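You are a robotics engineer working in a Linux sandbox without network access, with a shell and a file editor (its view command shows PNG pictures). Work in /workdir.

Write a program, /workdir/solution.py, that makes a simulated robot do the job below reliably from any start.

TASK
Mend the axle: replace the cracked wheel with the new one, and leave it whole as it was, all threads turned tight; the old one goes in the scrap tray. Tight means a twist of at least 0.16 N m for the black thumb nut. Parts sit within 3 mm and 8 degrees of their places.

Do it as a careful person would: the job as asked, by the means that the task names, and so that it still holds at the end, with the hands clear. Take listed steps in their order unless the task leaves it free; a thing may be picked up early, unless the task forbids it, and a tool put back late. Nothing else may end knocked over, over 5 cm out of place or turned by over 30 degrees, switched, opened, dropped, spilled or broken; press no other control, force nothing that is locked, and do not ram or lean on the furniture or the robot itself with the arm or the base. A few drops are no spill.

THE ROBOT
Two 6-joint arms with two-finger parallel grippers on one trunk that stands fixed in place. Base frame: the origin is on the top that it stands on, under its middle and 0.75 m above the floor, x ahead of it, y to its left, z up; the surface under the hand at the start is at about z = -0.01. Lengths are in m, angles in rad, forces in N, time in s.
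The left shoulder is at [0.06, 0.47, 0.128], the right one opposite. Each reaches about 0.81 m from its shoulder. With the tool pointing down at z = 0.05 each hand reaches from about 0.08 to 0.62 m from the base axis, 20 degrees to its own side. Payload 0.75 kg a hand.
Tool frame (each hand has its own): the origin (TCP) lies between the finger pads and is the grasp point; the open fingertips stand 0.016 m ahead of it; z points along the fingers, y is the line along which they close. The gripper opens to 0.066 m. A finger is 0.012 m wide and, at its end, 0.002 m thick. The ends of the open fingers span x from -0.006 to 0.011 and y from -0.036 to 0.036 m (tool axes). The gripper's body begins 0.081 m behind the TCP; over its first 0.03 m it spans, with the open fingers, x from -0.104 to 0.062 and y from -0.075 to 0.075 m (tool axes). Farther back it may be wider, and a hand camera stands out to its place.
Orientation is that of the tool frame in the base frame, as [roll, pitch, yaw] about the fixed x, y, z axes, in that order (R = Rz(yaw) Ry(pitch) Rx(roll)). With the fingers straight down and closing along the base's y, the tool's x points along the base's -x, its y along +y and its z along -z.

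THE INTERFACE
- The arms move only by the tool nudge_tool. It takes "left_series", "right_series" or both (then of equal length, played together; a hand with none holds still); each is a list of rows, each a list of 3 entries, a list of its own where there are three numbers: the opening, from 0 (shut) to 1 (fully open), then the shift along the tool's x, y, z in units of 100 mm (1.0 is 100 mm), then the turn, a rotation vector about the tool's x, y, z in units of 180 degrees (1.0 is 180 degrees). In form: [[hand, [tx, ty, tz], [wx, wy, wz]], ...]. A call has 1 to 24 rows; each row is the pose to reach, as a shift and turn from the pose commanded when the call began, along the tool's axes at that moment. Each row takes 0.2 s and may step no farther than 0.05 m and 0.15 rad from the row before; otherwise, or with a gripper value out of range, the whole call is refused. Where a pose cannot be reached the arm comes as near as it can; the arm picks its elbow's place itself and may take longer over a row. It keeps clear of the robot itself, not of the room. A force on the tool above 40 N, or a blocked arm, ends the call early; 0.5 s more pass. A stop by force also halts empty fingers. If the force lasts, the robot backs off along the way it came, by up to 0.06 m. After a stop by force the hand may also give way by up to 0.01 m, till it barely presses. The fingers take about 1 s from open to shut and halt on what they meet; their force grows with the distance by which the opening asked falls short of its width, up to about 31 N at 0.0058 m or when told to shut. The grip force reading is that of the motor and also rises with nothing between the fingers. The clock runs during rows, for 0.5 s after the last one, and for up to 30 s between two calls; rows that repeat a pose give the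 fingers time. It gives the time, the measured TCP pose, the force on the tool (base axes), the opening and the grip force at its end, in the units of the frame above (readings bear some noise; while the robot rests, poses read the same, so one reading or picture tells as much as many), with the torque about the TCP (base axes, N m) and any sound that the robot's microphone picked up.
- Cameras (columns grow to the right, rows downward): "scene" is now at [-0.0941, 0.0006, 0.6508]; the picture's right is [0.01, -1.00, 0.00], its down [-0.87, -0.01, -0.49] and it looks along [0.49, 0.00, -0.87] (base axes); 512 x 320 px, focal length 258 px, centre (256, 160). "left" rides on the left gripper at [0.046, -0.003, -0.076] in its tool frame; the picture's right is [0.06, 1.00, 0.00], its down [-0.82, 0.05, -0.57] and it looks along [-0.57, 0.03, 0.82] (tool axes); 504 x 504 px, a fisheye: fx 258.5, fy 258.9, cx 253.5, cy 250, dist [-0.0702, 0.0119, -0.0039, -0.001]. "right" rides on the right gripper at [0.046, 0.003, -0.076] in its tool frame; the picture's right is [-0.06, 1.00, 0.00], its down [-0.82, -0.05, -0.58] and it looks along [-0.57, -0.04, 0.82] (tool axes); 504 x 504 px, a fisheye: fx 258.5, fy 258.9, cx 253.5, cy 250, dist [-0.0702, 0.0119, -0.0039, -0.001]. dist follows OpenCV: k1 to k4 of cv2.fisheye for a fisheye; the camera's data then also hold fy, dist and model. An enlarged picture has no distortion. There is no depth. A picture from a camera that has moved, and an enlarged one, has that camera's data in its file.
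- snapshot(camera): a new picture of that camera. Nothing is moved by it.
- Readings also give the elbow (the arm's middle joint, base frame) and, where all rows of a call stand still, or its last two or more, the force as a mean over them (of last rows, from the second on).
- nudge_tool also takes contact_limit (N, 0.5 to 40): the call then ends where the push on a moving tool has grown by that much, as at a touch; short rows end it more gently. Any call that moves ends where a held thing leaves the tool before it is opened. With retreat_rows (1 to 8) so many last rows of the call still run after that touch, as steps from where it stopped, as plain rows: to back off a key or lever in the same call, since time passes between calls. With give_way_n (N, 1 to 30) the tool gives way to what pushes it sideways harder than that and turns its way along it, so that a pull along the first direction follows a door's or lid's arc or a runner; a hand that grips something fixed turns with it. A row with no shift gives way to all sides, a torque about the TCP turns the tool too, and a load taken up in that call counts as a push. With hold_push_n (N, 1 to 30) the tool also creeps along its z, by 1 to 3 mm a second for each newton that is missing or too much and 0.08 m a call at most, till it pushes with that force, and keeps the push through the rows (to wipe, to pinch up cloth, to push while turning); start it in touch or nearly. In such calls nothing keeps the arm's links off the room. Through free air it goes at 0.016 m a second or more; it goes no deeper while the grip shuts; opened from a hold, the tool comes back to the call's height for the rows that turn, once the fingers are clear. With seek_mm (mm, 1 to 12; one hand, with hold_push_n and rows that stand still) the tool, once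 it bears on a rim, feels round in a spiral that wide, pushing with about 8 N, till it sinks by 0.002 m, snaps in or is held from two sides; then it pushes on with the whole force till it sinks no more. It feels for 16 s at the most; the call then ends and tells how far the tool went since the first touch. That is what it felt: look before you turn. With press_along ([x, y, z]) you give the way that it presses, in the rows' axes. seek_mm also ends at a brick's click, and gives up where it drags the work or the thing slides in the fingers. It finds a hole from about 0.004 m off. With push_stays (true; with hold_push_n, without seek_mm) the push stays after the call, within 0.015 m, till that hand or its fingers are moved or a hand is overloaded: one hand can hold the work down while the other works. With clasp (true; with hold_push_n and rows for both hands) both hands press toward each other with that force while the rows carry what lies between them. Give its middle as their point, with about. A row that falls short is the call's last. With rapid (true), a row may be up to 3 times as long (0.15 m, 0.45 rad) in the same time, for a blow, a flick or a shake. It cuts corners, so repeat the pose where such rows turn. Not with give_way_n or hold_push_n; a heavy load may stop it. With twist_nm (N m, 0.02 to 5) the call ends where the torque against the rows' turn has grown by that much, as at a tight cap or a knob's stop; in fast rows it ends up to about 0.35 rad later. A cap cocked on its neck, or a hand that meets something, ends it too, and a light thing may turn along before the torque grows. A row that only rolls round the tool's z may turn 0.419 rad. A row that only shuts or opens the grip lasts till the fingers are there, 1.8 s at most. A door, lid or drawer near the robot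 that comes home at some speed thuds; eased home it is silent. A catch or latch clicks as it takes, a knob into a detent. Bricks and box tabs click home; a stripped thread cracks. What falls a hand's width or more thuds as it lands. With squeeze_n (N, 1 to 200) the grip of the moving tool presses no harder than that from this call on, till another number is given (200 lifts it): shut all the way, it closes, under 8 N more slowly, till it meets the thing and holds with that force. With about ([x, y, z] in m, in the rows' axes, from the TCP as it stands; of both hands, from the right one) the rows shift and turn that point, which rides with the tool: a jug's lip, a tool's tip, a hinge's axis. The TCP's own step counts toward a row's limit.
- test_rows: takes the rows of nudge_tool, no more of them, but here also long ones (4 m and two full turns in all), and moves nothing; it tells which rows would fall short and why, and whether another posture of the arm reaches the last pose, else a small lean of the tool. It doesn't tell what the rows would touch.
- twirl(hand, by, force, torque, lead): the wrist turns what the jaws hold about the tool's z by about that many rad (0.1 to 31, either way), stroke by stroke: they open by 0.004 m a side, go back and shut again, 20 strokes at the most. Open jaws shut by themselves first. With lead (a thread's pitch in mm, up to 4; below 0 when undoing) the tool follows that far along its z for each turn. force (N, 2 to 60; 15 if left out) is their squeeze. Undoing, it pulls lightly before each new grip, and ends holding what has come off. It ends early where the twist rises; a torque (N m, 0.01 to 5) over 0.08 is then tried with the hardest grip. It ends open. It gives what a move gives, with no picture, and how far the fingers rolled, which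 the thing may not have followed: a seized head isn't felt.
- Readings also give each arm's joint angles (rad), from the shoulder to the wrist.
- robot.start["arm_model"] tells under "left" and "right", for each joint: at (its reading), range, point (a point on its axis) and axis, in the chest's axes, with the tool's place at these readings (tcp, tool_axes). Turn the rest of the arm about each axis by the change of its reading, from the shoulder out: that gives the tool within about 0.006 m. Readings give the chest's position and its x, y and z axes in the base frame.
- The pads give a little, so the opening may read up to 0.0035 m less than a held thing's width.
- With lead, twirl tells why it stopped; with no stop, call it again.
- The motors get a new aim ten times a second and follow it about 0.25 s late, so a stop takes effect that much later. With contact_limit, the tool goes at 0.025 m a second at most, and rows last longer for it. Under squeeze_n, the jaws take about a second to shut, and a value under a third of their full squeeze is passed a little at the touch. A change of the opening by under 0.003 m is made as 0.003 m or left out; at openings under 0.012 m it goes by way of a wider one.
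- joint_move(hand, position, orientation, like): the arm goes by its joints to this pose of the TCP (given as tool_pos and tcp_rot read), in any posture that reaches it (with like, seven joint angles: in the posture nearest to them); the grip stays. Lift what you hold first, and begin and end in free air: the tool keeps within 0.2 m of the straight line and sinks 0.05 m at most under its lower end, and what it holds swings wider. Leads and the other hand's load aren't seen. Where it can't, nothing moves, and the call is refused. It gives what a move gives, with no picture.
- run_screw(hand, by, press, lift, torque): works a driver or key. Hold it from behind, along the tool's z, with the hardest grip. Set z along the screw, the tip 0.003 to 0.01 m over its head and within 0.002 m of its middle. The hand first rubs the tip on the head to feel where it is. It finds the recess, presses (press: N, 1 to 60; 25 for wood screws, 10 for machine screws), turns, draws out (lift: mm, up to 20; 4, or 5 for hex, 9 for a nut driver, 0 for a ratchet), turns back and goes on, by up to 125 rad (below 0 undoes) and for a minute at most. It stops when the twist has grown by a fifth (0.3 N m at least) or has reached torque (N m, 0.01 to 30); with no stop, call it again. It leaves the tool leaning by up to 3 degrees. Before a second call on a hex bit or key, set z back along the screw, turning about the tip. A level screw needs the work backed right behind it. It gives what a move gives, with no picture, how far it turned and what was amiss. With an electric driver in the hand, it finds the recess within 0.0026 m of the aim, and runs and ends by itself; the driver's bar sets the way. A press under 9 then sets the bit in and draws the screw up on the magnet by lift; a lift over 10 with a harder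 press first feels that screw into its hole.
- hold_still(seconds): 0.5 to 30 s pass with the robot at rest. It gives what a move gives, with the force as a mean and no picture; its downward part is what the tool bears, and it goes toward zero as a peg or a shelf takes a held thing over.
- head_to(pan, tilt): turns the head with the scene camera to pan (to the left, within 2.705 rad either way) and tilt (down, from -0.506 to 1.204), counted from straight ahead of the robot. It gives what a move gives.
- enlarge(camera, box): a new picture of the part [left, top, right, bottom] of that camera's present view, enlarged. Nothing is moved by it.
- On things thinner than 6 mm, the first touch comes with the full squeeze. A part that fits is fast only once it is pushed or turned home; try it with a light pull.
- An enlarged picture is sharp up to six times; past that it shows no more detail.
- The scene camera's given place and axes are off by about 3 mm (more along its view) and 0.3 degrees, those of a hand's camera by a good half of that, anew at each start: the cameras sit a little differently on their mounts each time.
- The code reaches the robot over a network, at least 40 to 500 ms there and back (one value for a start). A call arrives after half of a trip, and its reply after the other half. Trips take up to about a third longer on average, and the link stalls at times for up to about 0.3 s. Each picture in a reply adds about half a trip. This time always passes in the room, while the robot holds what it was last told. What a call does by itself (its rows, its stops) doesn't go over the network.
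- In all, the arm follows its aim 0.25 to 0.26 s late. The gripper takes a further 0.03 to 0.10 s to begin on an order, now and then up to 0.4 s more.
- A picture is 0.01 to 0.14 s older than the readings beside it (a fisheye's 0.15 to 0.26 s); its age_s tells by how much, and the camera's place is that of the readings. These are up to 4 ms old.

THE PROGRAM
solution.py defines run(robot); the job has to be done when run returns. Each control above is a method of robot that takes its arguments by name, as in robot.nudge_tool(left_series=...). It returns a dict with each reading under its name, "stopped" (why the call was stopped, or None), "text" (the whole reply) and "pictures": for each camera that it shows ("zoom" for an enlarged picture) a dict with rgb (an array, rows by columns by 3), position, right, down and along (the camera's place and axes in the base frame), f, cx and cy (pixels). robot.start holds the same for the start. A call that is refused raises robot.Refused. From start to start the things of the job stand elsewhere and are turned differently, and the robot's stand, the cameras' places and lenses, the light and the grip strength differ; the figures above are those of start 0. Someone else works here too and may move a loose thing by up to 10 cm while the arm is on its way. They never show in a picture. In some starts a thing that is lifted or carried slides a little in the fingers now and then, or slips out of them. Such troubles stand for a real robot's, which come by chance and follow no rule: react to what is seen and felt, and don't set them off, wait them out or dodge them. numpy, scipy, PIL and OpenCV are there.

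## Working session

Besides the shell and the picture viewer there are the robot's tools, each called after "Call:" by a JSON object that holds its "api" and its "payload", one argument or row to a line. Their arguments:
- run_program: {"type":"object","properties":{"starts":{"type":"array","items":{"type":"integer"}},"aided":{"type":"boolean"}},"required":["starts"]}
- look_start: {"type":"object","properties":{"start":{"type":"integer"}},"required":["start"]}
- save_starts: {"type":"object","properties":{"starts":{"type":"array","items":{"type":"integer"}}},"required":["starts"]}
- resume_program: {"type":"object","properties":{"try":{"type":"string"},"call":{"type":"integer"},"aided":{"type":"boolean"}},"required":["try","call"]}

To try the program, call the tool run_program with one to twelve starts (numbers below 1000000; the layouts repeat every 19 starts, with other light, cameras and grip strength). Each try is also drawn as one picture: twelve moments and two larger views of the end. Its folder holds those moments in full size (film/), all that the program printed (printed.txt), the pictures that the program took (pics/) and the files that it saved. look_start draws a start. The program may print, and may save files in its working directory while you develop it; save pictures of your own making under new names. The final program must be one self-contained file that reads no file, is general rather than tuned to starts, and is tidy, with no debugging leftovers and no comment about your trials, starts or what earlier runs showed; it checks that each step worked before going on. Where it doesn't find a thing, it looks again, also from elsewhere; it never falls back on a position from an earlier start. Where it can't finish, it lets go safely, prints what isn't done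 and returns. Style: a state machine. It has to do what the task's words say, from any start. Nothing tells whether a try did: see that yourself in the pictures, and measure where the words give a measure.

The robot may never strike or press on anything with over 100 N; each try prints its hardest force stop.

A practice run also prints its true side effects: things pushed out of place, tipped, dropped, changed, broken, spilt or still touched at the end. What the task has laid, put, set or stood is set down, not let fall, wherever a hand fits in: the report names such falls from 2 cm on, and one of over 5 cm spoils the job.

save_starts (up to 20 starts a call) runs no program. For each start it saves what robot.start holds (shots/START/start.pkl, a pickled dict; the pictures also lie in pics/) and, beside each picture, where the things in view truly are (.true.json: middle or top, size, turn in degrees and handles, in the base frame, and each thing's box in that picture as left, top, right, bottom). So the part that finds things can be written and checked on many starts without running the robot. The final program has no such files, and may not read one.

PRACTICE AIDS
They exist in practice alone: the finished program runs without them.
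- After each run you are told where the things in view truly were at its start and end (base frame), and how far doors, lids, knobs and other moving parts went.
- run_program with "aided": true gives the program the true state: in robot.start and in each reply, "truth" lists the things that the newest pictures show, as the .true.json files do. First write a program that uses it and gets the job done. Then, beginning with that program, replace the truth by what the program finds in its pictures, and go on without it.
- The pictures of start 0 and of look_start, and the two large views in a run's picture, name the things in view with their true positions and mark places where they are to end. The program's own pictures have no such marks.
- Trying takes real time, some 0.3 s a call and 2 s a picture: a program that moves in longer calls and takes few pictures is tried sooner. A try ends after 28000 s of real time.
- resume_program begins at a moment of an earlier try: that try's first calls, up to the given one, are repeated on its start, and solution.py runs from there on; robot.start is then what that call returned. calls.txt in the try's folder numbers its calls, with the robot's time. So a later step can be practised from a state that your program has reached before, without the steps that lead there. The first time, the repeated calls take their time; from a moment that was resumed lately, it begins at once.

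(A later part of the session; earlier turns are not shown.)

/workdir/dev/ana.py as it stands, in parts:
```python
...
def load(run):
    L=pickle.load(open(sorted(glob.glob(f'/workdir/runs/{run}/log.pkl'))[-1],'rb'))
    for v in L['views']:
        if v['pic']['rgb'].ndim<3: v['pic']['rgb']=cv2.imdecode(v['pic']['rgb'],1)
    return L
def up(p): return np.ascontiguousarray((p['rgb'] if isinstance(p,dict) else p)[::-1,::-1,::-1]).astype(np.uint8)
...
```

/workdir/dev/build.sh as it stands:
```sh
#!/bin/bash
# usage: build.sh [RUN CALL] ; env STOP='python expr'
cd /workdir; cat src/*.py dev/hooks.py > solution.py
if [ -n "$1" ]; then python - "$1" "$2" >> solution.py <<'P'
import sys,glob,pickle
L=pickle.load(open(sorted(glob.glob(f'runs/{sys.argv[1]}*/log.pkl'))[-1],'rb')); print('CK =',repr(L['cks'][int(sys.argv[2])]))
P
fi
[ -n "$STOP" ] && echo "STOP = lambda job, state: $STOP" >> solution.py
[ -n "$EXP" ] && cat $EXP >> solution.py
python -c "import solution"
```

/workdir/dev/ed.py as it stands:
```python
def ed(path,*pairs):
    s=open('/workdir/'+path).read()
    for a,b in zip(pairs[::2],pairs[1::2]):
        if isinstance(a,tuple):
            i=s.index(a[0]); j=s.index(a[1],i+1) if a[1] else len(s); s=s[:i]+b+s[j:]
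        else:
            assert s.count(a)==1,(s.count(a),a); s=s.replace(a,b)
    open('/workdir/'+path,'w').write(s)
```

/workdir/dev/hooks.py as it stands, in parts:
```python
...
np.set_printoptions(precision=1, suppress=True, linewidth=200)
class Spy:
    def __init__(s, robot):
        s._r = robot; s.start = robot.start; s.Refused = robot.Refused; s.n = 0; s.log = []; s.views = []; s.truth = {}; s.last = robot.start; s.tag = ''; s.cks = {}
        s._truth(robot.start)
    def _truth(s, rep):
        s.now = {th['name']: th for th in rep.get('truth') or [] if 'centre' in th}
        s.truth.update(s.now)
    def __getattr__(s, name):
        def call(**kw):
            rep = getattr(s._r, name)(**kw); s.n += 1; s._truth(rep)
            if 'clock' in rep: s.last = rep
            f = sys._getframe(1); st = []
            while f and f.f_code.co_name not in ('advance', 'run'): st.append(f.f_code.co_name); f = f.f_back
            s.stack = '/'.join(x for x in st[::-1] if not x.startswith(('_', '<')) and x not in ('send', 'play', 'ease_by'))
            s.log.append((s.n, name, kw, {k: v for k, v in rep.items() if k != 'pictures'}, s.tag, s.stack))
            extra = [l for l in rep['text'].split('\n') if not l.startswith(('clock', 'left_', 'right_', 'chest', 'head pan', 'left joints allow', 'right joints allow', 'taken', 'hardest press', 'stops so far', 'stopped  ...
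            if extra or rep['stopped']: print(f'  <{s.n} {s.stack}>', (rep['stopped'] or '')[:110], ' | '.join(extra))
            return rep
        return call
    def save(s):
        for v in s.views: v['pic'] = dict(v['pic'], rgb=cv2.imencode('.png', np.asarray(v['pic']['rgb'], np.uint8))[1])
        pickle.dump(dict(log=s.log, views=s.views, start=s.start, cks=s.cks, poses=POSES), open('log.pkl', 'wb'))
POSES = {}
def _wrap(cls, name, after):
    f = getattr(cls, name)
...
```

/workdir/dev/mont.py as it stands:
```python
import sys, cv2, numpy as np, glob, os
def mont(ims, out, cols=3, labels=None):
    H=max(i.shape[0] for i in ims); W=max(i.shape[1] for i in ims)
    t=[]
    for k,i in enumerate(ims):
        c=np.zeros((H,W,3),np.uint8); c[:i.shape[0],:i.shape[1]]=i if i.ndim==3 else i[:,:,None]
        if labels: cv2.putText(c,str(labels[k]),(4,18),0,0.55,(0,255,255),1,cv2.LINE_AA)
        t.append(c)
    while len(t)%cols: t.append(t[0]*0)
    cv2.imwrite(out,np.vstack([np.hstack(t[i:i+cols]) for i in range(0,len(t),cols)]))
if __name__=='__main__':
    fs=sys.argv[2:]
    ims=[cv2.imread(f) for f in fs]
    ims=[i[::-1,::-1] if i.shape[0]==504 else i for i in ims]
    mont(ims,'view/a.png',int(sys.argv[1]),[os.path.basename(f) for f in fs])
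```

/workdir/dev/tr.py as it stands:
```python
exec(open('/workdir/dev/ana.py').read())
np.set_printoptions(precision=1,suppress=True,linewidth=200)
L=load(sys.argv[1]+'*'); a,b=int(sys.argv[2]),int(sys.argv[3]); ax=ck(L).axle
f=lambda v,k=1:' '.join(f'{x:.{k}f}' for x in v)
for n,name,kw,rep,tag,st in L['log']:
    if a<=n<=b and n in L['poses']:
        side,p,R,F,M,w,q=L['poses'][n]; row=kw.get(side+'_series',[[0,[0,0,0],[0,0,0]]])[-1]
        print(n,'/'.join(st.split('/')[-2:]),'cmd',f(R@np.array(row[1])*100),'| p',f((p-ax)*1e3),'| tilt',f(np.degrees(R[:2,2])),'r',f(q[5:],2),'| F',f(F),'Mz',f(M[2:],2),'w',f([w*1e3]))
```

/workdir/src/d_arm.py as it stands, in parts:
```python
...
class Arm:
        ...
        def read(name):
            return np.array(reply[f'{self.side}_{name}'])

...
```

Call:
{"api": "resume_program", "payload": {
  "try": "023_start0",
  "call": 391,
  "aided": true
}}

```text
start 0: the program ran to its end; ended at 1020 s after 296 calls; force stops 0; side effects: none; picture: runs/025_start0/film.png
truly, at the start (base frame, m): new wheel middle [0.363, 0.14, 0.011], turned 133.0 degrees; red dust shield middle [0.267, -0.027, 0.097], turned -98.0 degrees; black thumb nut middle [0.267, -0.027, 0.119], turned -98.0 degrees; blue axle cap middle [0.267, -0.027, 0.139], turned -98.0 degrees; cracked wheel middle [0.267, -0.027, 0.071], turned -98.0 degrees; scrap tray top [0.233, -0.217, -0.006], turned -116.0 degrees; scrap tray middle [0.233, -0.217, 0.006], turned -116.0 degrees; wheel leaflet middle [0.631, 0.058, 0.123], turned -89.0 degrees
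truly, at the end (base frame, m): new wheel middle [0.267, -0.027, 0.071], turned 113.0 degrees; red dust shield middle [0.267, -0.027, 0.097], turned -98.0 degrees; steel spacer middle [0.267, -0.027, 0.106], turned -92.0 degrees; black thumb nut middle [0.267, -0.027, 0.119], turned 43.0 degrees; blue axle cap middle [0.267, -0.027, 0.139], turned -93.0 degrees; cracked wheel middle [0.233, -0.217, 0.015], turned -108.0 degrees; scrap tray top [0.233, -0.217, -0.006], turned -116.0 degrees; scrap tray middle [0.233, -0.217, 0.006], turned -116.0 degrees
hield
    [394] held [ 3.1  0.1 16. ] [0.5 0.9] 0.87 w 39.7
    [398] axle [0. 0. 0.]
    [410] lower left 8.8 [3.  6.6 6.4]
    [414] lower left 0.0 [1.2 2.5 1.9]
    [424] lower left 23.3 [ 0.3  0.7 10.4]
    [434] lower left 6.1 [-0.8  0.6  9.6]
[437] t=613 INSPECT dust shield
    [441] axle [ 0.7 -0.4 -0.2]
    [441] on axle (array([ 0.7, -0.4, 42.5]), 0.6)
[441] t=617 SEARCH spacer
    [441] plan right lean 0.0 at [  30.4 -169.6   -4.3] yaw -1.1
[445] t=624 PICK_UP spacer
    [451] lower left 0.3 [-1.   0.4  1.8]
    [454] held [ 4.2  0.1 16.8] [-0.2 -0.9] 0.89 w 17.7
[454] t=635 PUT_ON spacer
    [457] held [ 4.3  0.2 16.6] [0.4 0.5] 0.85 w 17.7
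    [462] axle [ 0.6 -0.2  1.2]
    [475] lower left 8.5 [1.7 5.  9.1]
    [480] lower left -0.3 [-0.5 -1.   1.3]
    [489] lower left 13.5 [-1.6  1.9  9.4]
    [494] lower left 5.1 [-1.1  0.5  6. ]
[497] t=683 INSPECT spacer
    [501] axle [-0.1 -1.   0.5]
    [501] on axle (array([-0.1, -1.1, 51.1]), -0.6)
[501] t=688 SEARCH thumb nut
    [501] plan right lean 0.0 at [ 420.8 -219.3   -5.2] yaw 0.0
[505] t=695 PICK_UP thumb nut
    [511] lower left 0.1 [1.1 0.4 2.8]
    [514] held [ 3.4 -0.  16.6] [-0.2  0.2] 0.73 w 30.1
[514] t=705 PUT_ON thumb nut
    [517] held [ 3.3  0.  16.6] [0.4 0.1] 0.72 w 30.1
    [520] axle [0. 0. 0.]
    [527] lower left 0.7 [3.8 6.4 1.6]
    [534] lower left 3.7 [1.8 4.7 6.8]
[537] t=729 INSPECT thumb nut
    [541] axle [ 0.2 -0.4  0.2]
    [541] on axle (array([ 0.2, -0.4, 70.1]), 8.6)
[541] t=733 SCREW_DOWN thumb nut
    [613] tighten 0.28 friction 0.07
[615] t=926 INSPECT thumb nut
    [620] axle [ 0.8 -0.2  0.3]
    [620] on axle (array([ 0.8, -0.2, 61.8]), 0.2)
[620] t=937 SEARCH axle cap
    [620] plan right lean 0.0 at [  82.6 -113.    -5. ] yaw -2.5
[625] t=948 PICK_UP axle cap
    [631] lower left 0.7 [0.3 0.2 1.9]
    [635] held [ 5.6  0.1 16.3] [ 0.  -0.1] 0.82 w 16.1
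[635] t=960 PUT_ON axle cap
    [639] held [ 5.7  0.1 16. ] [0.2 0.3] 0.8 w 16.1
    [645] axle [-0.2 -1.   1.4]
    [659] lower left -0.2 [2.5 5.6 9.7]
    [660] lower left 4.8 [ 2.   5.2 10.8]
[663] t=990 INSPECT axle cap
    [666] axle [ 0.6 -0.4  0.2]
    [668] axle [-0.3 -0.8  0.5]
    [668] on axle (array([-0.3, -0.8, 83.1]), 1.6)
[668] t=995 PRESS_HOME axle cap
    [676] lower left 6.4 [2.4 4.9 5.6]
  <679 press_home/press>  heard: snap
[681] t=1010 INSPECT axle cap
    [684] axle [ 0.1 -0.8  0.5]
    [684] on axle (array([ 0.1, -0.8, 82.1]), 0.6)
[684] t=1013 WITHDRAW 
END 687 1019.5 steps left 0
```

View /workdir/runs/025_start0/film.png

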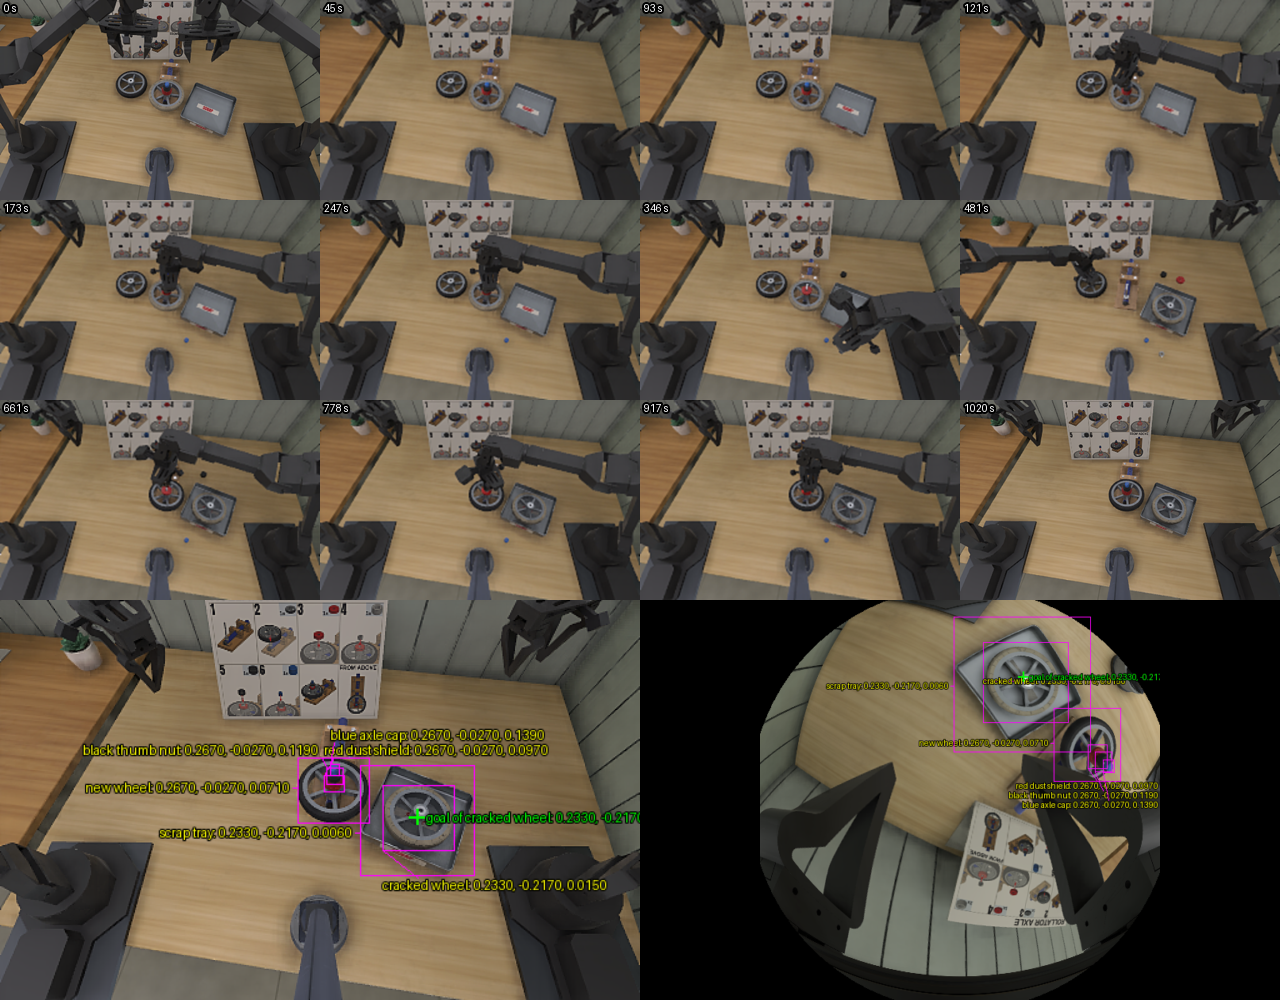

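```bash
cd /workdir && python dev/tr.py 025 542 560 | cut -c1-120;  python dev/tr.py 025 594 616 | cut -c1-120; python dev/tr.py 025 652 682 | cut -c1-120; ls runs/025_start0
```

```text
542 travel/move cmd 25.3 56.1 -5.7 | p 0.2 -0.0 125.0 | tilt 0.5 0.1 r 0.03 | F -4.1 -8.5 -2.5 Mz -0.08 w 66.0
543 approach_nut/set_opening cmd 0.0 0.0 0.0 | p -1.1 1.0 125.5 | tilt -0.0 0.2 r 0.01 | F -3.0 -8.7 -3.4 Mz -0.04 w 48.
544 settle/move cmd -0.2 -3.5 -39.5 | p -0.9 0.0 92.5 | tilt 0.2 0.2 r 0.01 | F 0.9 0.7 2.0 Mz 0.03 w 48.0
545 let_go/relax cmd -2.6 2.3 8.3 | p -1.0 -0.1 92.2 | tilt 0.1 0.2 r 0.01 | F -1.1 -0.5 -0.8 Mz -0.05 w 48.0
546 let_go/set_opening cmd 0.0 0.0 0.0 | p -1.0 -0.1 92.2 | tilt 0.1 0.2 r 0.01 | F -0.5 -1.2 -1.0 Mz -0.05 w 48.0
547 grip_nut/roll cmd 0.0 0.0 0.0 | p -1.0 -0.4 92.1 | tilt 0.0 0.1 r -2.70 | F -1.4 -1.7 -0.7 Mz -0.07 w 48.0
548 settle/correct cmd 0.9 -0.1 -3.6 | p 0.2 1.1 91.3 | tilt 0.4 0.5 r -2.70 | F 1.9 4.7 1.9 Mz 0.02 w 48.0
549 settle/correct cmd -0.0 -1.3 -3.0 | p -0.2 0.1 87.3 | tilt 0.4 0.3 r -2.70 | F 2.6 5.5 1.8 Mz -0.04 w 48.0
550 grip/set_opening cmd 0.0 0.0 0.0 | p -0.1 -0.7 87.5 | tilt 0.3 0.0 r -2.70 | F 0.6 0.6 0.6 Mz -0.03 w 30.1
551 screw_down/relax cmd -1.0 -1.7 -8.7 | p -0.2 -0.8 87.4 | tilt 0.3 0.2 r -2.70 | F 2.7 5.3 9.7 Mz -0.04 w 30.1
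552 screw_down/roll cmd 0.0 0.0 -0.4 | p -0.4 -1.0 87.0 | tilt 0.3 0.1 r -0.91 | F -1.9 -4.1 4.8 Mz 0.09 w 30.1
553 screw_down/roll cmd 0.0 0.0 -0.4 | p -0.8 -0.7 86.5 | tilt 0.4 0.1 r 0.90 | F -0.6 -1.5 3.9 Mz 0.13 w 30.1
554 screw_down/roll cmd 0.0 0.0 -0.4 | p -0.6 -0.6 86.1 | tilt 0.4 0.3 r 2.70 | F 1.9 2.5 3.6 Mz 0.08 w 30.1
555 let_go/relax cmd 0.3 2.3 10.0 | p -0.5 -0.6 86.1 | tilt 0.4 0.4 r 2.70 | F 1.7 1.6 1.1 Mz -0.01 w 30.1
556 let_go/set_opening cmd 0.0 0.0 0.0 | p -0.6 -0.6 86.1 | tilt 0.3 0.3 r 2.70 | F 2.0 4.9 1.0 Mz 0.04 w 48.0
557 grip_nut/roll cmd 0.0 0.0 0.0 | p 0.2 0.1 86.2 | tilt 0.5 0.4 r -2.69 | F 0.9 1.1 1.0 Mz -0.06 w 48.0
558 grip/set_opening cmd 0.0 0.0 0.0 | p 0.5 -0.0 86.2 | tilt 0.5 0.5 r -2.70 | F 2.4 5.1 2.9 Mz -0.06 w 30.7
559 screw_down/relax cmd 0.1 -2.0 -10.3 | p 0.4 -0.0 86.1 | tilt 0.5 0.5 r -2.70 | F 1.6 2.9 8.5 Mz -0.04 w 30.7
560 screw_down/roll cmd 0.0 0.0 -0.4 | p -0.2 -1.5 85.6 | tilt 0.4 0.2 r -0.91 | F 1.1 1.5 10.1 Mz 0.05 w 30.7
594 grip_nut/roll cmd 0.0 0.0 0.0 | p 0.2 1.7 81.9 | tilt 1.1 1.2 r -2.70 | F 1.9 4.8 1.0 Mz -0.09 w 48.0
595 settle/move cmd 3.3 -0.5 -2.4 | p -0.3 -1.0 81.0 | tilt 0.0 0.1 r -2.71 | F -3.7 -6.7 -2.2 Mz -0.06 w 48.0
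596 grip/set_opening cmd 0.0 0.0 0.0 | p -0.5 -0.9 80.8 | tilt 0.0 0.1 r -2.71 | F -3.9 -5.7 -0.5 Mz -0.08 w 31.0
597 screw_down/relax cmd -4.0 -3.3 -9.3 | p -0.6 -0.9 80.7 | tilt 0.0 0.3 r -2.71 | F 2.1 4.7 10.2 Mz -0.05 w 31.0
598 screw_down/roll cmd 0.0 0.0 -0.4 | p -0.5 -0.5 80.5 | tilt 0.0 0.2 r -0.91 | F -1.4 -2.3 4.6 Mz 0.08 w 30.7
599 screw_down/roll cmd 0.0 0.0 -0.4 | p -0.3 -0.6 80.1 | tilt 0.1 0.1 r 0.89 | F -1.2 -1.9 3.4 Mz 0.10 w 31.0
600 screw_down/roll cmd 0.0 0.0 -0.4 | p -0.4 -0.7 79.8 | tilt 0.1 0.3 r 2.68 | F -2.7 -3.7 6.5 Mz 0.09 w 30.7
601 let_go/relax cmd 1.0 2.6 10.4 | p -0.3 -0.7 79.8 | tilt 0.1 0.3 r 2.68 | F -2.9 -7.0 -3.3 Mz -0.01 w 30.7
602 let_go/set_opening cmd 0.0 0.0 0.0 | p -0.5 -0.9 80.1 | tilt -0.0 0.1 r 2.68 | F -2.4 -6.6 -2.3 Mz 0.01 w 47.7
603 grip_nut/roll cmd 0.0 0.0 0.0 | p -0.2 -0.2 80.2 | tilt 0.1 0.3 r -2.69 | F -0.6 -2.7 -1.0 Mz -0.06 w 47.7
604 grip/set_opening cmd 0.0 0.0 0.0 | p 0.0 -0.2 80.2 | tilt 0.2 0.4 r -2.70 | F 0.0 0.0 -0.4 Mz -0.06 w 30.4
605 screw_down/relax cmd -0.6 -2.1 -9.9 | p 0.0 -0.2 80.1 | tilt 0.1 0.5 r -2.70 | F 3.9 3.5 10.1 Mz -0.06 w 30.4
606 screw_down/roll cmd 0.0 0.0 -0.4 | p 0.0 -1.0 79.8 | tilt 0.2 0.4 r -0.90 | F 0.3 -0.3 7.4 Mz 0.10 w 30.4
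607 screw_down/roll cmd 0.0 0.0 -0.4 | p -0.8 -0.8 79.4 | tilt 0.3 0.3 r 0.89 | F -1.2 -1.4 7.2 Mz 0.08 w 30.4
608 screw_down/roll cmd 0.0 0.0 -0.4 | p -0.4 -0.1 79.0 | tilt 0.2 0.4 r 2.70 | F -0.5 -1.4 7.1 Mz 0.21 w 30.4
609 tighten/roll cmd 0.0 0.0 0.0 | p -0.4 -0.1 79.0 | tilt 0.3 0.4 r 2.73 | F -0.4 -0.7 6.5 Mz 0.26 w 30.4
610 tighten/roll cmd 0.0 0.0 0.0 | p -0.4 -0.1 79.0 | tilt 0.3 0.4 r 2.77 | F -2.2 -6.3 4.8 Mz 0.30 w 30.4
611 tighten/roll cmd 0.0 0.0 0.0 | p -0.3 -0.1 79.0 | tilt 0.2 0.4 r 2.81 | F 0.7 0.0 7.5 Mz 0.24 w 30.4
612 tighten/roll cmd 0.0 0.0 0.0 | p -0.3 -0.1 79.0 | tilt 0.3 0.5 r 2.85 | F 0.6 -1.5 5.8 Mz 0.33 w 30.4
613 tighten/roll cmd 0.0 0.0 0.0 | p -0.3 -0.1 79.0 | tilt 0.2 0.4 r 2.89 | F 1.2 0.4 7.2 Mz 0.36 w 30.4
614 let_go/relax cmd 0.5 2.6 10.3 | p -0.2 -0.1 79.0 | tilt 0.2 0.4 r 2.89 | F -0.7 -2.9 0.4 Mz 0.06 w 30.4
615 let_go/set_opening cmd 0.0 0.0 0.0 | p -0.5 -0.1 79.0 | tilt 0.2 0.4 r 2.89 | F -0.9 -2.2 -1.2 Mz -0.01 w 48.4
616 inspect/set_opening cmd 0.0 0.0 0.0 | p -0.7 -0.1 79.0 | tilt 0.1 0.5 r 2.89 | F -1.9 -2.4 -1.0 Mz -0.02 w 66.0
652 lower/correct cmd -0.1 -0.3 -2.5 | p 2.6 4.9 112.1 | tilt -0.5 0.1 r 0.02 | F 1.1 3.2 2.1 Mz 0.07 w 16.1
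653 lower/correct cmd -0.3 -0.6 -2.5 | p 2.7 3.9 111.9 | tilt -0.5 -0.1 r 0.02 | F 1.6 3.4 2.3 Mz 0.02 w 16.1
654 lower/press cmd -0.1 -0.3 -2.0 | p 2.8 3.3 110.7 | tilt -0.4 -0.2 r 0.02 | F -0.7 -1.1 0.9 Mz 0.02 w 16.1
655 lower/correct cmd -0.4 0.5 -2.5 | p 2.2 4.0 107.8 | tilt -0.6 0.0 r 0.02 | F 0.9 2.0 1.8 Mz -0.04 w 16.1
656 lower/correct cmd -0.0 -0.0 -2.5 | p 2.0 3.6 103.2 | tilt -0.7 -0.1 r 0.02 | F 1.4 3.9 2.0 Mz -0.06 w 16.1
657 lower/correct cmd 0.1 0.3 -1.8 | p 2.1 3.7 102.7 | tilt -0.7 -0.1 r 0.02 | F -0.8 -2.4 -0.3 Mz -0.04 w 16.1
658 lower/correct cmd 0.1 0.2 -1.3 | p 1.9 3.7 102.5 | tilt -0.7 -0.1 r 0.02 | F -1.1 -0.6 0.4 Mz -0.07 w 16.1
659 lower/press cmd -0.1 -0.4 -2.0 | p 2.3 4.2 101.2 | tilt -0.7 0.1 r 0.02 | F 2.5 5.6 9.7 Mz -0.02 w 16.1
660 lower/correct cmd -0.1 -0.2 -2.5 | p 2.3 4.3 101.2 | tilt -0.5 0.4 r 0.02 | F 2.0 5.2 10.8 Mz -0.03 w 16.1
661 let_go/relax cmd -0.1 2.6 9.1 | p 2.1 4.0 101.3 | tilt -0.6 0.3 r 0.02 | F -0.4 0.2 4.0 Mz -0.04 w 16.1
662 let_go/set_opening cmd 0.0 0.0 0.0 | p 1.8 4.1 101.3 | tilt -0.7 0.4 r 0.02 | F -0.8 -1.7 -0.3 Mz -0.04 w 34.1
663 put_on/move cmd 0.3 1.1 27.5 | p 1.8 4.0 125.0 | tilt -0.7 0.2 r 0.02 | F -2.2 -5.3 -2.4 Mz 0.01 w 34.1
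664 inspect/set_opening cmd 0.0 0.0 0.0 | p 1.9 4.1 125.0 | tilt -0.7 0.4 r 0.02 | F -1.4 -2.8 -2.4 Mz 0.00 w 66.0
665 travel/move cmd -27.3 -59.9 1.3 | p -23.1 -54.0 122.9 | tilt -0.3 0.0 r 0.02 | F 3.7 7.8 2.0 Mz -0.07 w 66.0
667 travel/move cmd -11.9 -27.7 -3.1 | p -36.0 -82.7 126.8 | tilt 4.7 10.7 r 0.02 | F 2.2 5.9 1.9 Mz -0.03 w 66.0
669 press_home/set_opening cmd 0.0 0.0 0.0 | p -36.0 -82.7 126.8 | tilt 4.7 10.7 r 0.02 | F 2.8 6.2 1.6 Mz 0.07 w 0.0
670 settle/move cmd 34.6 82.5 -33.4 | p 1.2 1.4 120.5 | tilt 0.0 -0.1 r 0.02 | F -3.2 -8.2 -2.5 Mz 0.04 w 0.0
671 settle/correct cmd -0.0 1.0 0.0 | p 1.7 2.5 120.6 | tilt 0.0 -0.1 r 0.02 | F -2.9 -8.5 -3.4 Mz 0.02 w 0.0
672 lower/correct cmd -0.4 0.1 -2.0 | p 1.9 2.9 120.1 | tilt 0.1 0.1 r 0.02 | F -2.1 -5.2 -1.7 Mz 0.07 w 0.0
673 lower/correct cmd -0.5 -0.2 -2.0 | p 2.7 5.4 120.2 | tilt 0.4 0.7 r 0.02 | F 0.8 1.4 1.3 Mz 0.07 w 0.0
674 lower/press cmd -0.1 -0.3 -2.0 | p 2.4 5.3 117.8 | tilt 0.2 0.5 r 0.02 | F -1.1 -1.3 -0.2 Mz 0.06 w 0.0
675 lower/correct cmd -0.8 -1.9 -2.0 | p 1.8 4.7 116.0 | tilt 0.1 0.2 r 0.02 | F 2.9 3.9 4.6 Mz 0.05 w 0.0
676 lower/correct cmd -0.4 -1.5 -2.0 | p 1.7 4.4 116.0 | tilt 0.1 0.1 r 0.02 | F 2.4 4.9 5.6 Mz 0.05 w 0.0
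677 press_home/press cmd -0.3 -0.7 -4.6 | p 1.6 4.2 115.9 | tilt 0.1 0.2 r 0.02 | F 1.2 -0.3 7.6 Mz -0.04 w 0.0
678 press_home/press cmd -0.3 -0.7 -4.6 | p 1.6 4.2 115.8 | tilt 0.1 0.2 r 0.02 | F 3.3 5.5 14.6 Mz -0.06 w 0.0
679 press_home/press cmd -0.3 -0.7 -4.6 | p 1.5 4.2 115.6 | tilt 0.1 0.3 r 0.02 | F 5.4 6.5 13.5 Mz -0.03 w 0.0
680 press_home/relax cmd 4.4 4.1 21.7 | p 1.8 4.3 115.2 | tilt 0.1 0.3 r 0.02 | F -0.6 -2.0 -0.1 Mz -0.06 w 0.0
681 press_home/move cmd -0.1 -0.7 20.0 | p 1.8 3.6 128.2 | tilt 0.0 0.2 r 0.02 | F -1.5 -3.6 -2.3 Mz 0.01 w 0.0
682 inspect/set_opening cmd 0.0 0.0 0.0 | p 1.9 3.9 129.6 | tilt 0.1 0.3 r 0.02 | F 0.0 -1.2 -2.4 Mz -0.02 w 65.4
calls.txt
film
film.png
log.pkl
pics
printed.txt
solution.py
```

```bash
cd /workdir && cat > /tmp/e.py <<'E'
exec(open('dev/ed.py').read())
s=open('dev/hooks.py').read()
s=s.replace("print(f","trace(f").replace("class Spy:","_T = []\ndef trace(*a): _T.append(' '.join(map(str, a)))\nimport builtins\ndef print(*a):\n    trace('!!', *a); builtins.print(_T[-2].split()[0] if len(_T) > 1 else '', *a)\nclass Spy:",1)
s=s.replace("    def save(s):\n","    def save(s):\n        open('trace.txt', 'w').write('\\n'.join(_T) + '\\n')\n")
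open('dev/hooks.py','w').write(s)
E
python /tmp/e.py; STOP='job.effort>12' dev/build.sh
```

```text
(no output)
```

Call:
{"api": "run_program", "payload": {
  "starts": [1,2,3,4,5,6],
  "aided": true
}}

```text
start 1: the program ran to its end; ended at 1093 s after 687 calls; force stops 0; side effects: none; picture: runs/026_start1/film.png
truly, at the start (base frame, m): new wheel middle [0.122, 0.295, 0.018], turned 64.0 degrees; red dust shield middle [0.189, 0.013, 0.104], turned -78.0 degrees; black thumb nut middle [0.189, 0.013, 0.126], turned -78.0 degrees; blue axle cap middle [0.189, 0.013, 0.146], turned -78.0 degrees; cracked wheel middle [0.189, 0.013, 0.078], turned -78.0 degrees; scrap tray top [0.195, -0.204, 0.001], turned -100.0 degrees; scrap tray middle [0.195, -0.204, 0.013], turned -100.0 degrees; wheel leaflet middle [0.55, 0.034, 0.13], turned -73.0 degrees
truly, at the end (base frame, m): new wheel middle [0.188, 0.013, 0.078], turned -85.0 degrees; red dust shield middle [0.189, 0.013, 0.104], turned -80.0 degrees; steel spacer middle [0.188, 0.013, 0.113], turned 85.0 degrees; black thumb nut middle [0.189, 0.013, 0.126], turned 82.0 degrees; blue axle cap middle [0.189, 0.013, 0.146], turned -85.0 degrees; cracked wheel middle [0.196, -0.203, 0.022], turned -90.0 degrees; scrap tray top [0.195, -0.204, 0.001], turned -100.0 degrees; scrap tray middle [0.195, -0.204, 0.013], turned -100.0 degrees; wheel leaflet middle [0.55, 0.034, 0.13], turned -73.0 degrees
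[684] END 687 1093.2 steps left 0

start 2: the program ran to its end; ended at 335 s after 201 calls; force stops 0; side effects: none; picture: runs/026_start2/film.png
truly, at the start (base frame, m): new wheel middle [0.2, 0.182, 0.015], turned -1.0 degrees; red dust shield middle [0.271, 0.037, 0.1], turned -82.0 degrees; black thumb nut middle [0.271, 0.037, 0.122], turned -82.0 degrees; blue axle cap middle [0.271, 0.037, 0.142], turned -82.0 degrees; cracked wheel middle [0.271, 0.037, 0.075], turned -82.0 degrees; scrap tray top [0.352, -0.258, -0.002], turned -80.0 degrees; scrap tray middle [0.352, -0.258, 0.01], turned -80.0 degrees; wheel leaflet middle [0.653, -0.034, 0.126], turned -80.0 degrees
truly, at the end (base frame, m): new wheel middle [0.2, 0.182, 0.015], turned -1.0 degrees; red dust shield middle [0.271, 0.037, 0.1], turned -82.0 degrees; steel spacer middle [0.271, 0.037, 0.11], turned -82.0 degrees; black thumb nut middle [0.271, 0.037, 0.122], turned -82.0 degrees; blue axle cap middle [0.358, 0.2, 0.001], turned 80.0 degrees; cracked wheel middle [0.271, 0.037, 0.075], turned -82.0 degrees; scrap tray top [0.352, -0.258, -0.002], turned -80.0 degrees; scrap tray middle [0.352, -0.258, 0.01], turned -80.0 degrees
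[95] SEARCH: the thumb nut is not to be found
<172 SEARCH: row 1 steps farther than a row can; nothing moved
[179] INSPECT: row 1 steps farther than a row can; nothing moved
[179] RECOVER: row 1 steps farther than a row can; nothing moved
[181] RECOVER: row 1 steps farther than a row can; nothing moved
[183] RECOVER: row 1 steps farther than a row can; nothing moved
[185] RECOVER: row 1 steps farther than a row can; nothing moved
[187] RECOVER: row 1 steps farther than a row can; nothing moved
[190] RECOVER: row 1 steps farther than a row can; nothing moved
!! END 193 334.7 steps left 9

start 3: the program ran to its end; ended at 1088 s after 655 calls; force stops 0; side effects: none; picture: runs/026_start3/film.png
truly, at the start (base frame, m): new wheel middle [0.329, 0.234, 0.02], turned -119.0 degrees; red dust shield middle [0.218, 0.042, 0.105], turned -84.0 degrees; black thumb nut middle [0.218, 0.042, 0.127], turned -84.0 degrees; blue axle cap middle [0.218, 0.042, 0.147], turned -84.0 degrees; cracked wheel middle [0.218, 0.042, 0.08], turned -84.0 degrees; scrap tray top [0.375, -0.242, 0.003], turned -116.0 degrees; scrap tray middle [0.375, -0.242, 0.015], turned -116.0 degrees; wheel leaflet middle [0.595, 0.079, 0.131], turned -84.0 degrees
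truly, at the end (base frame, m): new wheel middle [0.219, 0.042, 0.08], turned -147.0 degrees; red dust shield middle [0.218, 0.042, 0.105], turned -84.0 degrees; steel spacer middle [0.219, 0.042, 0.115], turned -92.0 degrees; black thumb nut middle [0.218, 0.042, 0.127], turned 68.0 degrees; blue axle cap middle [0.218, 0.042, 0.147], turned -89.0 degrees; cracked wheel middle [0.371, -0.243, 0.024], turned -129.0 degrees; scrap tray top [0.375, -0.242, 0.003], turned -116.0 degrees; scrap tray middle [0.375, -0.242, 0.015], turned -116.0 degrees; wheel leaflet middle [0.595, 0.079, 0.131], turned -84.0 degrees
[652] END 655 1088.0 steps left 0

start 4: the program ran to its end; ended at 1127 s after 713 calls; force stops 0; side effects: none; picture: runs/026_start4/film.png
truly, at the start (base frame, m): new wheel middle [0.312, 0.108, 0.017], turned 117.0 degrees; red dust shield middle [0.261, -0.032, 0.102], turned -88.0 degrees; black thumb nut middle [0.261, -0.032, 0.124], turned -88.0 degrees; blue axle cap middle [0.261, -0.032, 0.144], turned -88.0 degrees; cracked wheel middle [0.261, -0.032, 0.077], turned -88.0 degrees; scrap tray top [0.419, -0.269, 0.0], turned -78.0 degrees; scrap tray middle [0.419, -0.269, 0.012], turned -78.0 degrees; wheel leaflet middle [0.645, -0.035, 0.128], turned -87.0 degrees
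truly, at the end (base frame, m): new wheel middle [0.261, -0.032, 0.077], turned 104.0 degrees; red dust shield middle [0.261, -0.031, 0.102], turned -106.0 degrees; steel spacer middle [0.261, -0.031, 0.112], turned 89.0 degrees; black thumb nut middle [0.261, -0.032, 0.124], turned 54.0 degrees; blue axle cap middle [0.261, -0.032, 0.144], turned -91.0 degrees; cracked wheel middle [0.415, -0.274, 0.021], turned -124.0 degrees; scrap tray top [0.419, -0.269, 0.0], turned -78.0 degrees; scrap tray middle [0.419, -0.269, 0.012], turned -78.0 degrees
[710] END 713 1126.5 steps left 0

start 5: the program ran to its end; ended at 362 s after 237 calls; force stops 1, the hardest at 47 N; side effects: none; picture: runs/026_start5/film.png
truly, at the start (base frame, m): new wheel middle [0.365, 0.075, 0.02], turned -80.0 degrees; red dust shield middle [0.274, -0.076, 0.105], turned -92.0 degrees; black thumb nut middle [0.274, -0.076, 0.127], turned -92.0 degrees; blue axle cap middle [0.274, -0.076, 0.147], turned -92.0 degrees; cracked wheel middle [0.274, -0.076, 0.08], turned -92.0 degrees; scrap tray top [0.32, -0.361, 0.003], turned -106.0 degrees; scrap tray middle [0.32, -0.361, 0.015], turned -106.0 degrees; wheel leaflet middle [0.619, -0.137, 0.131], turned -99.0 degrees
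truly, at the end (base frame, m): new wheel middle [0.365, 0.075, 0.02], turned -80.0 degrees; red dust shield middle [0.275, -0.076, 0.105], turned -97.0 degrees; black thumb nut middle [0.274, -0.076, 0.127], turned -92.0 degrees; blue axle cap middle [0.128, -0.136, 0.006], turned 46.0 degrees; cracked wheel middle [0.275, -0.076, 0.08], turned -97.0 degrees; scrap tray top [0.32, -0.361, 0.003], turned -106.0 degrees; scrap tray middle [0.32, -0.361, 0.015], turned -106.0 degrees; wheel leaflet middle [0.649, -0.145, 0.131], turned -92.0 degrees
[114] SEARCH: the right arm cannot reach [0.3 0.1 0.2]
<142 SEARCH: stopped in row 7 (right hand): the force on the tool passed its limit at 47 N (the readings are from after the stop); the commanded pose is now the measured one
[177] SEARCH: the right arm cannot reach [0.3 0.1 0.2]
[189] SEARCH: the thumb nut is not to be found
[237] END 237 361.9 steps left 9

start 6: the program ran to its end; ended at 894 s after 587 calls; force stops 0; side effects: none; picture: runs/026_start6/film.png
truly, at the start (base frame, m): new wheel middle [0.184, 0.157, 0.013], turned -142.0 degrees; red dust shield middle [0.186, -0.074, 0.098], turned -90.0 degrees; steel spacer middle [0.186, -0.074, 0.108], turned -90.0 degrees; black thumb nut middle [0.186, -0.074, 0.12], turned -90.0 degrees; blue axle cap middle [0.186, -0.074, 0.14], turned -90.0 degrees; cracked wheel middle [0.186, -0.074, 0.073], turned -90.0 degrees; scrap tray top [0.293, -0.307, -0.004], turned -100.0 degrees; scrap tray middle [0.293, -0.307, 0.008], turned -100.0 degrees; wheel leaflet middle [0.548, -0.089, 0.124], turned -89.0 degrees
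truly, at the end (base frame, m): new wheel middle [0.186, -0.074, 0.073], turned -150.0 degrees; red dust shield middle [0.06, -0.261, -0.004], turned -79.0 degrees; steel spacer middle [0.095, -0.216, -0.003], turned -12.0 degrees; black thumb nut middle [-0.035, -0.134, -0.001], turned 153.0 degrees; blue axle cap middle [0.045, -0.154, -0.001], turned 36.0 degrees; cracked wheel middle [0.293, -0.309, 0.017], turned -130.0 degrees; scrap tray top [0.293, -0.307, -0.004], turned -100.0 degrees; scrap tray middle [0.293, -0.307, 0.008], turned -100.0 degrees; wheel leaflet middle [0.548, -0.089, 0.124], turned -89.0 degrees
[171] SEARCH: the thumb nut is not to be found
[433] SEARCH: the dust shield is not to be found
[466] SEARCH: the dust shield is not to be found
[499] SEARCH: the dust shield is not to be found
[534] SEARCH: the dust shield is not to be found
[567] SEARCH: the dust shield is not to be found
!! END 587 894.0 steps left 4
```

```bash
cd /workdir; sed -n '/INSPECT thumb/,$p' runs/026_start2/trace.txt | head -30 | cut -c1-170; echo; sed -n '/INSPECT thumb/,$p' runs/026_start5/trace.txt | head -24| cut -c1-170; echo;  grep -v lower runs/026_start6/trace.txt | sed -n '/SET_ASIDE thumb/,/INSPECT spacer/p;/^\[4[0-3].*SEARCH dust/,+8p'| cut -c1-170; cat > /tmp/a.py <<'E'
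exec(open('dev/ana.py').read())
ims=[];lab=[]
for r in ('026_start2','026_start5'):
    L=load(r); V=[v for v in L['views'] if v['tag']=='INSPECT thumb nut'][:2]
    ims+=[cv2.resize(up(v['pic']),(380,380)) for v in V]; lab+=[str(v['n']) for v in V]
L=load('026_start6')
V=[v for v in L['views'] if v['tag']=='SEARCH thumb nut'][:1]+[v for v in L['views'] if v['tag']=='SEARCH dust shield'][:3]
ims+=[cv2.resize(up(v['pic']),(380,380)) for v in V]; lab+=[str(v['n']) for v in V]
mont(ims,'view/a.png',cols=4,labels=lab)
E
python /tmp/a.py
```

```text
[84] t=156 INSPECT thumb nut
    [89] axle [-0.4  0.1  0.4]
    [91] axle [-0.4  0.5  0.2]
    [93] axle [ 0.2 -0.   0.7]
    [95] axle [-0.5  0.1  0.6]
    [95] on axle None
[95] t=179 SEARCH thumb nut
!! SEARCH: the thumb nut is not to be found
[130] t=220 RECOVER thumb nut
[133] t=224 INSPECT thumb nut
    [137] axle [-0.2  0.2  0.3]
    [139] axle [-0.3  0.9  0.1]
    [141] axle [ 0.3 -0.   0.9]
    [143] axle [-0.  -0.3  0.7]
    [143] on axle None
[143] t=240 SEARCH thumb nut
    [171] plan left lean 0.0 at [-11.3   1.5  -1.8] yaw 0.0
  <172 search/travel/move>  left hand out of reach, approached as far as the arm can: row 20 (row 20: the arm would meet the robot's body; short by 0.005 m and 0.017 rad)
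!! SEARCH: row 1 steps farther than a row can; nothing moved
[173] t=284 RECOVER thumb nut
[176] t=291 INSPECT thumb nut
    [179] axle [0. 0. 0.]
!! INSPECT: row 1 steps farther than a row can; nothing moved
[179] t=295 RECOVER thumb nut
!! RECOVER: row 1 steps farther than a row can; nothing moved
[181] t=301 RECOVER thumb nut
!! RECOVER: row 1 steps farther than a row can; nothing moved
[183] t=306 RECOVER thumb nut
!! RECOVER: row 1 steps farther than a row can; nothing moved
[185] t=312 RECOVER thumb nut

[90] t=155 INSPECT thumb nut
    [95] axle [ 0.  -0.3  0.6]
    [97] axle [0.4 0.7 0.1]
    [99] axle [-0.1  0.1  0.7]
    [101] axle [0.7 0.8 1.1]
    [101] on axle None
[101] t=175 SEARCH thumb nut
    [114] plan right lean 0.0 at [273.2  52.6   2.4] yaw -0.4
!! SEARCH: the right arm cannot reach [0.3 0.1 0.2]
[114] t=193 RECOVER thumb nut
[117] t=197 INSPECT thumb nut
    [120] axle [-0.1  0.2  0.5]
    [122] axle [ 0.3 -0.1  0.1]
    [124] axle [-0.3 -0.2  0.7]
    [126] axle [ 0.3 -0.2  0.6]
    [126] on axle None
[126] t=211 SEARCH thumb nut
    [139] plan right lean 0.0 at [237.6 -50.4   2.4] yaw 1.1
  <142 search/travel/move> stopped in row 7 (right hand): the force on the tool passed its limit at 47 N (the readings are from after the 
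!! SEARCH: stopped in row 7 (right hand): the force on the tool passed its limit at 47 N (the readings are from after the stop); the commanded pose is now the measured on
[142] t=237 RECOVER thumb nut
[145] t=241 INSPECT thumb nut
    [149] axle [ 0.6 -0.3  0.3]
    [151] axle [ 0.8 -0.2  0.1]

[158] t=292 SET_ASIDE thumb nut
    [162] held [ 0.8 -0.1 16.1] [-3.6  0.3] 0.74 w 29.8
[171] t=309 SEARCH thumb nut
    [171] plan right lean 0.0 at [ -39.8 -139.7   -5.6] yaw 1.1
!! SEARCH: the thumb nut is not to be found
[210] t=356 RECOVER thumb nut
[213] t=359 INSPECT thumb nut
    [217] axle [ 0.  -0.   0.7]
    [219] axle [-0.  -0.8  0.6]
    [221] axle [-0.1  0.3  0.9]
    [223] axle [-0.  -0.6  0.9]
    [223] on axle None
[223] t=375 SEARCH thumb nut
    [223] plan right lean 0.0 at [ -39.8 -139.7   -5.6] yaw 1.1
[228] t=386 INSPECT spacer
[431] t=620 SEARCH dust shield
    [433] plan right lean 0.0 at [  -6.9 -221.2   -4.9] yaw -0.4
!! SEARCH: the dust shield is not to be found
[453] t=665 RECOVER dust shield
[456] t=668 INSPECT dust shield
    [460] axle [0.1 0.2 0.4]
    [462] axle [ 0.2  0.  -0.2]
    [464] axle [-0.4 -0.1  0.8]
    [466] axle [-0.2 -0.3  1. ]
```

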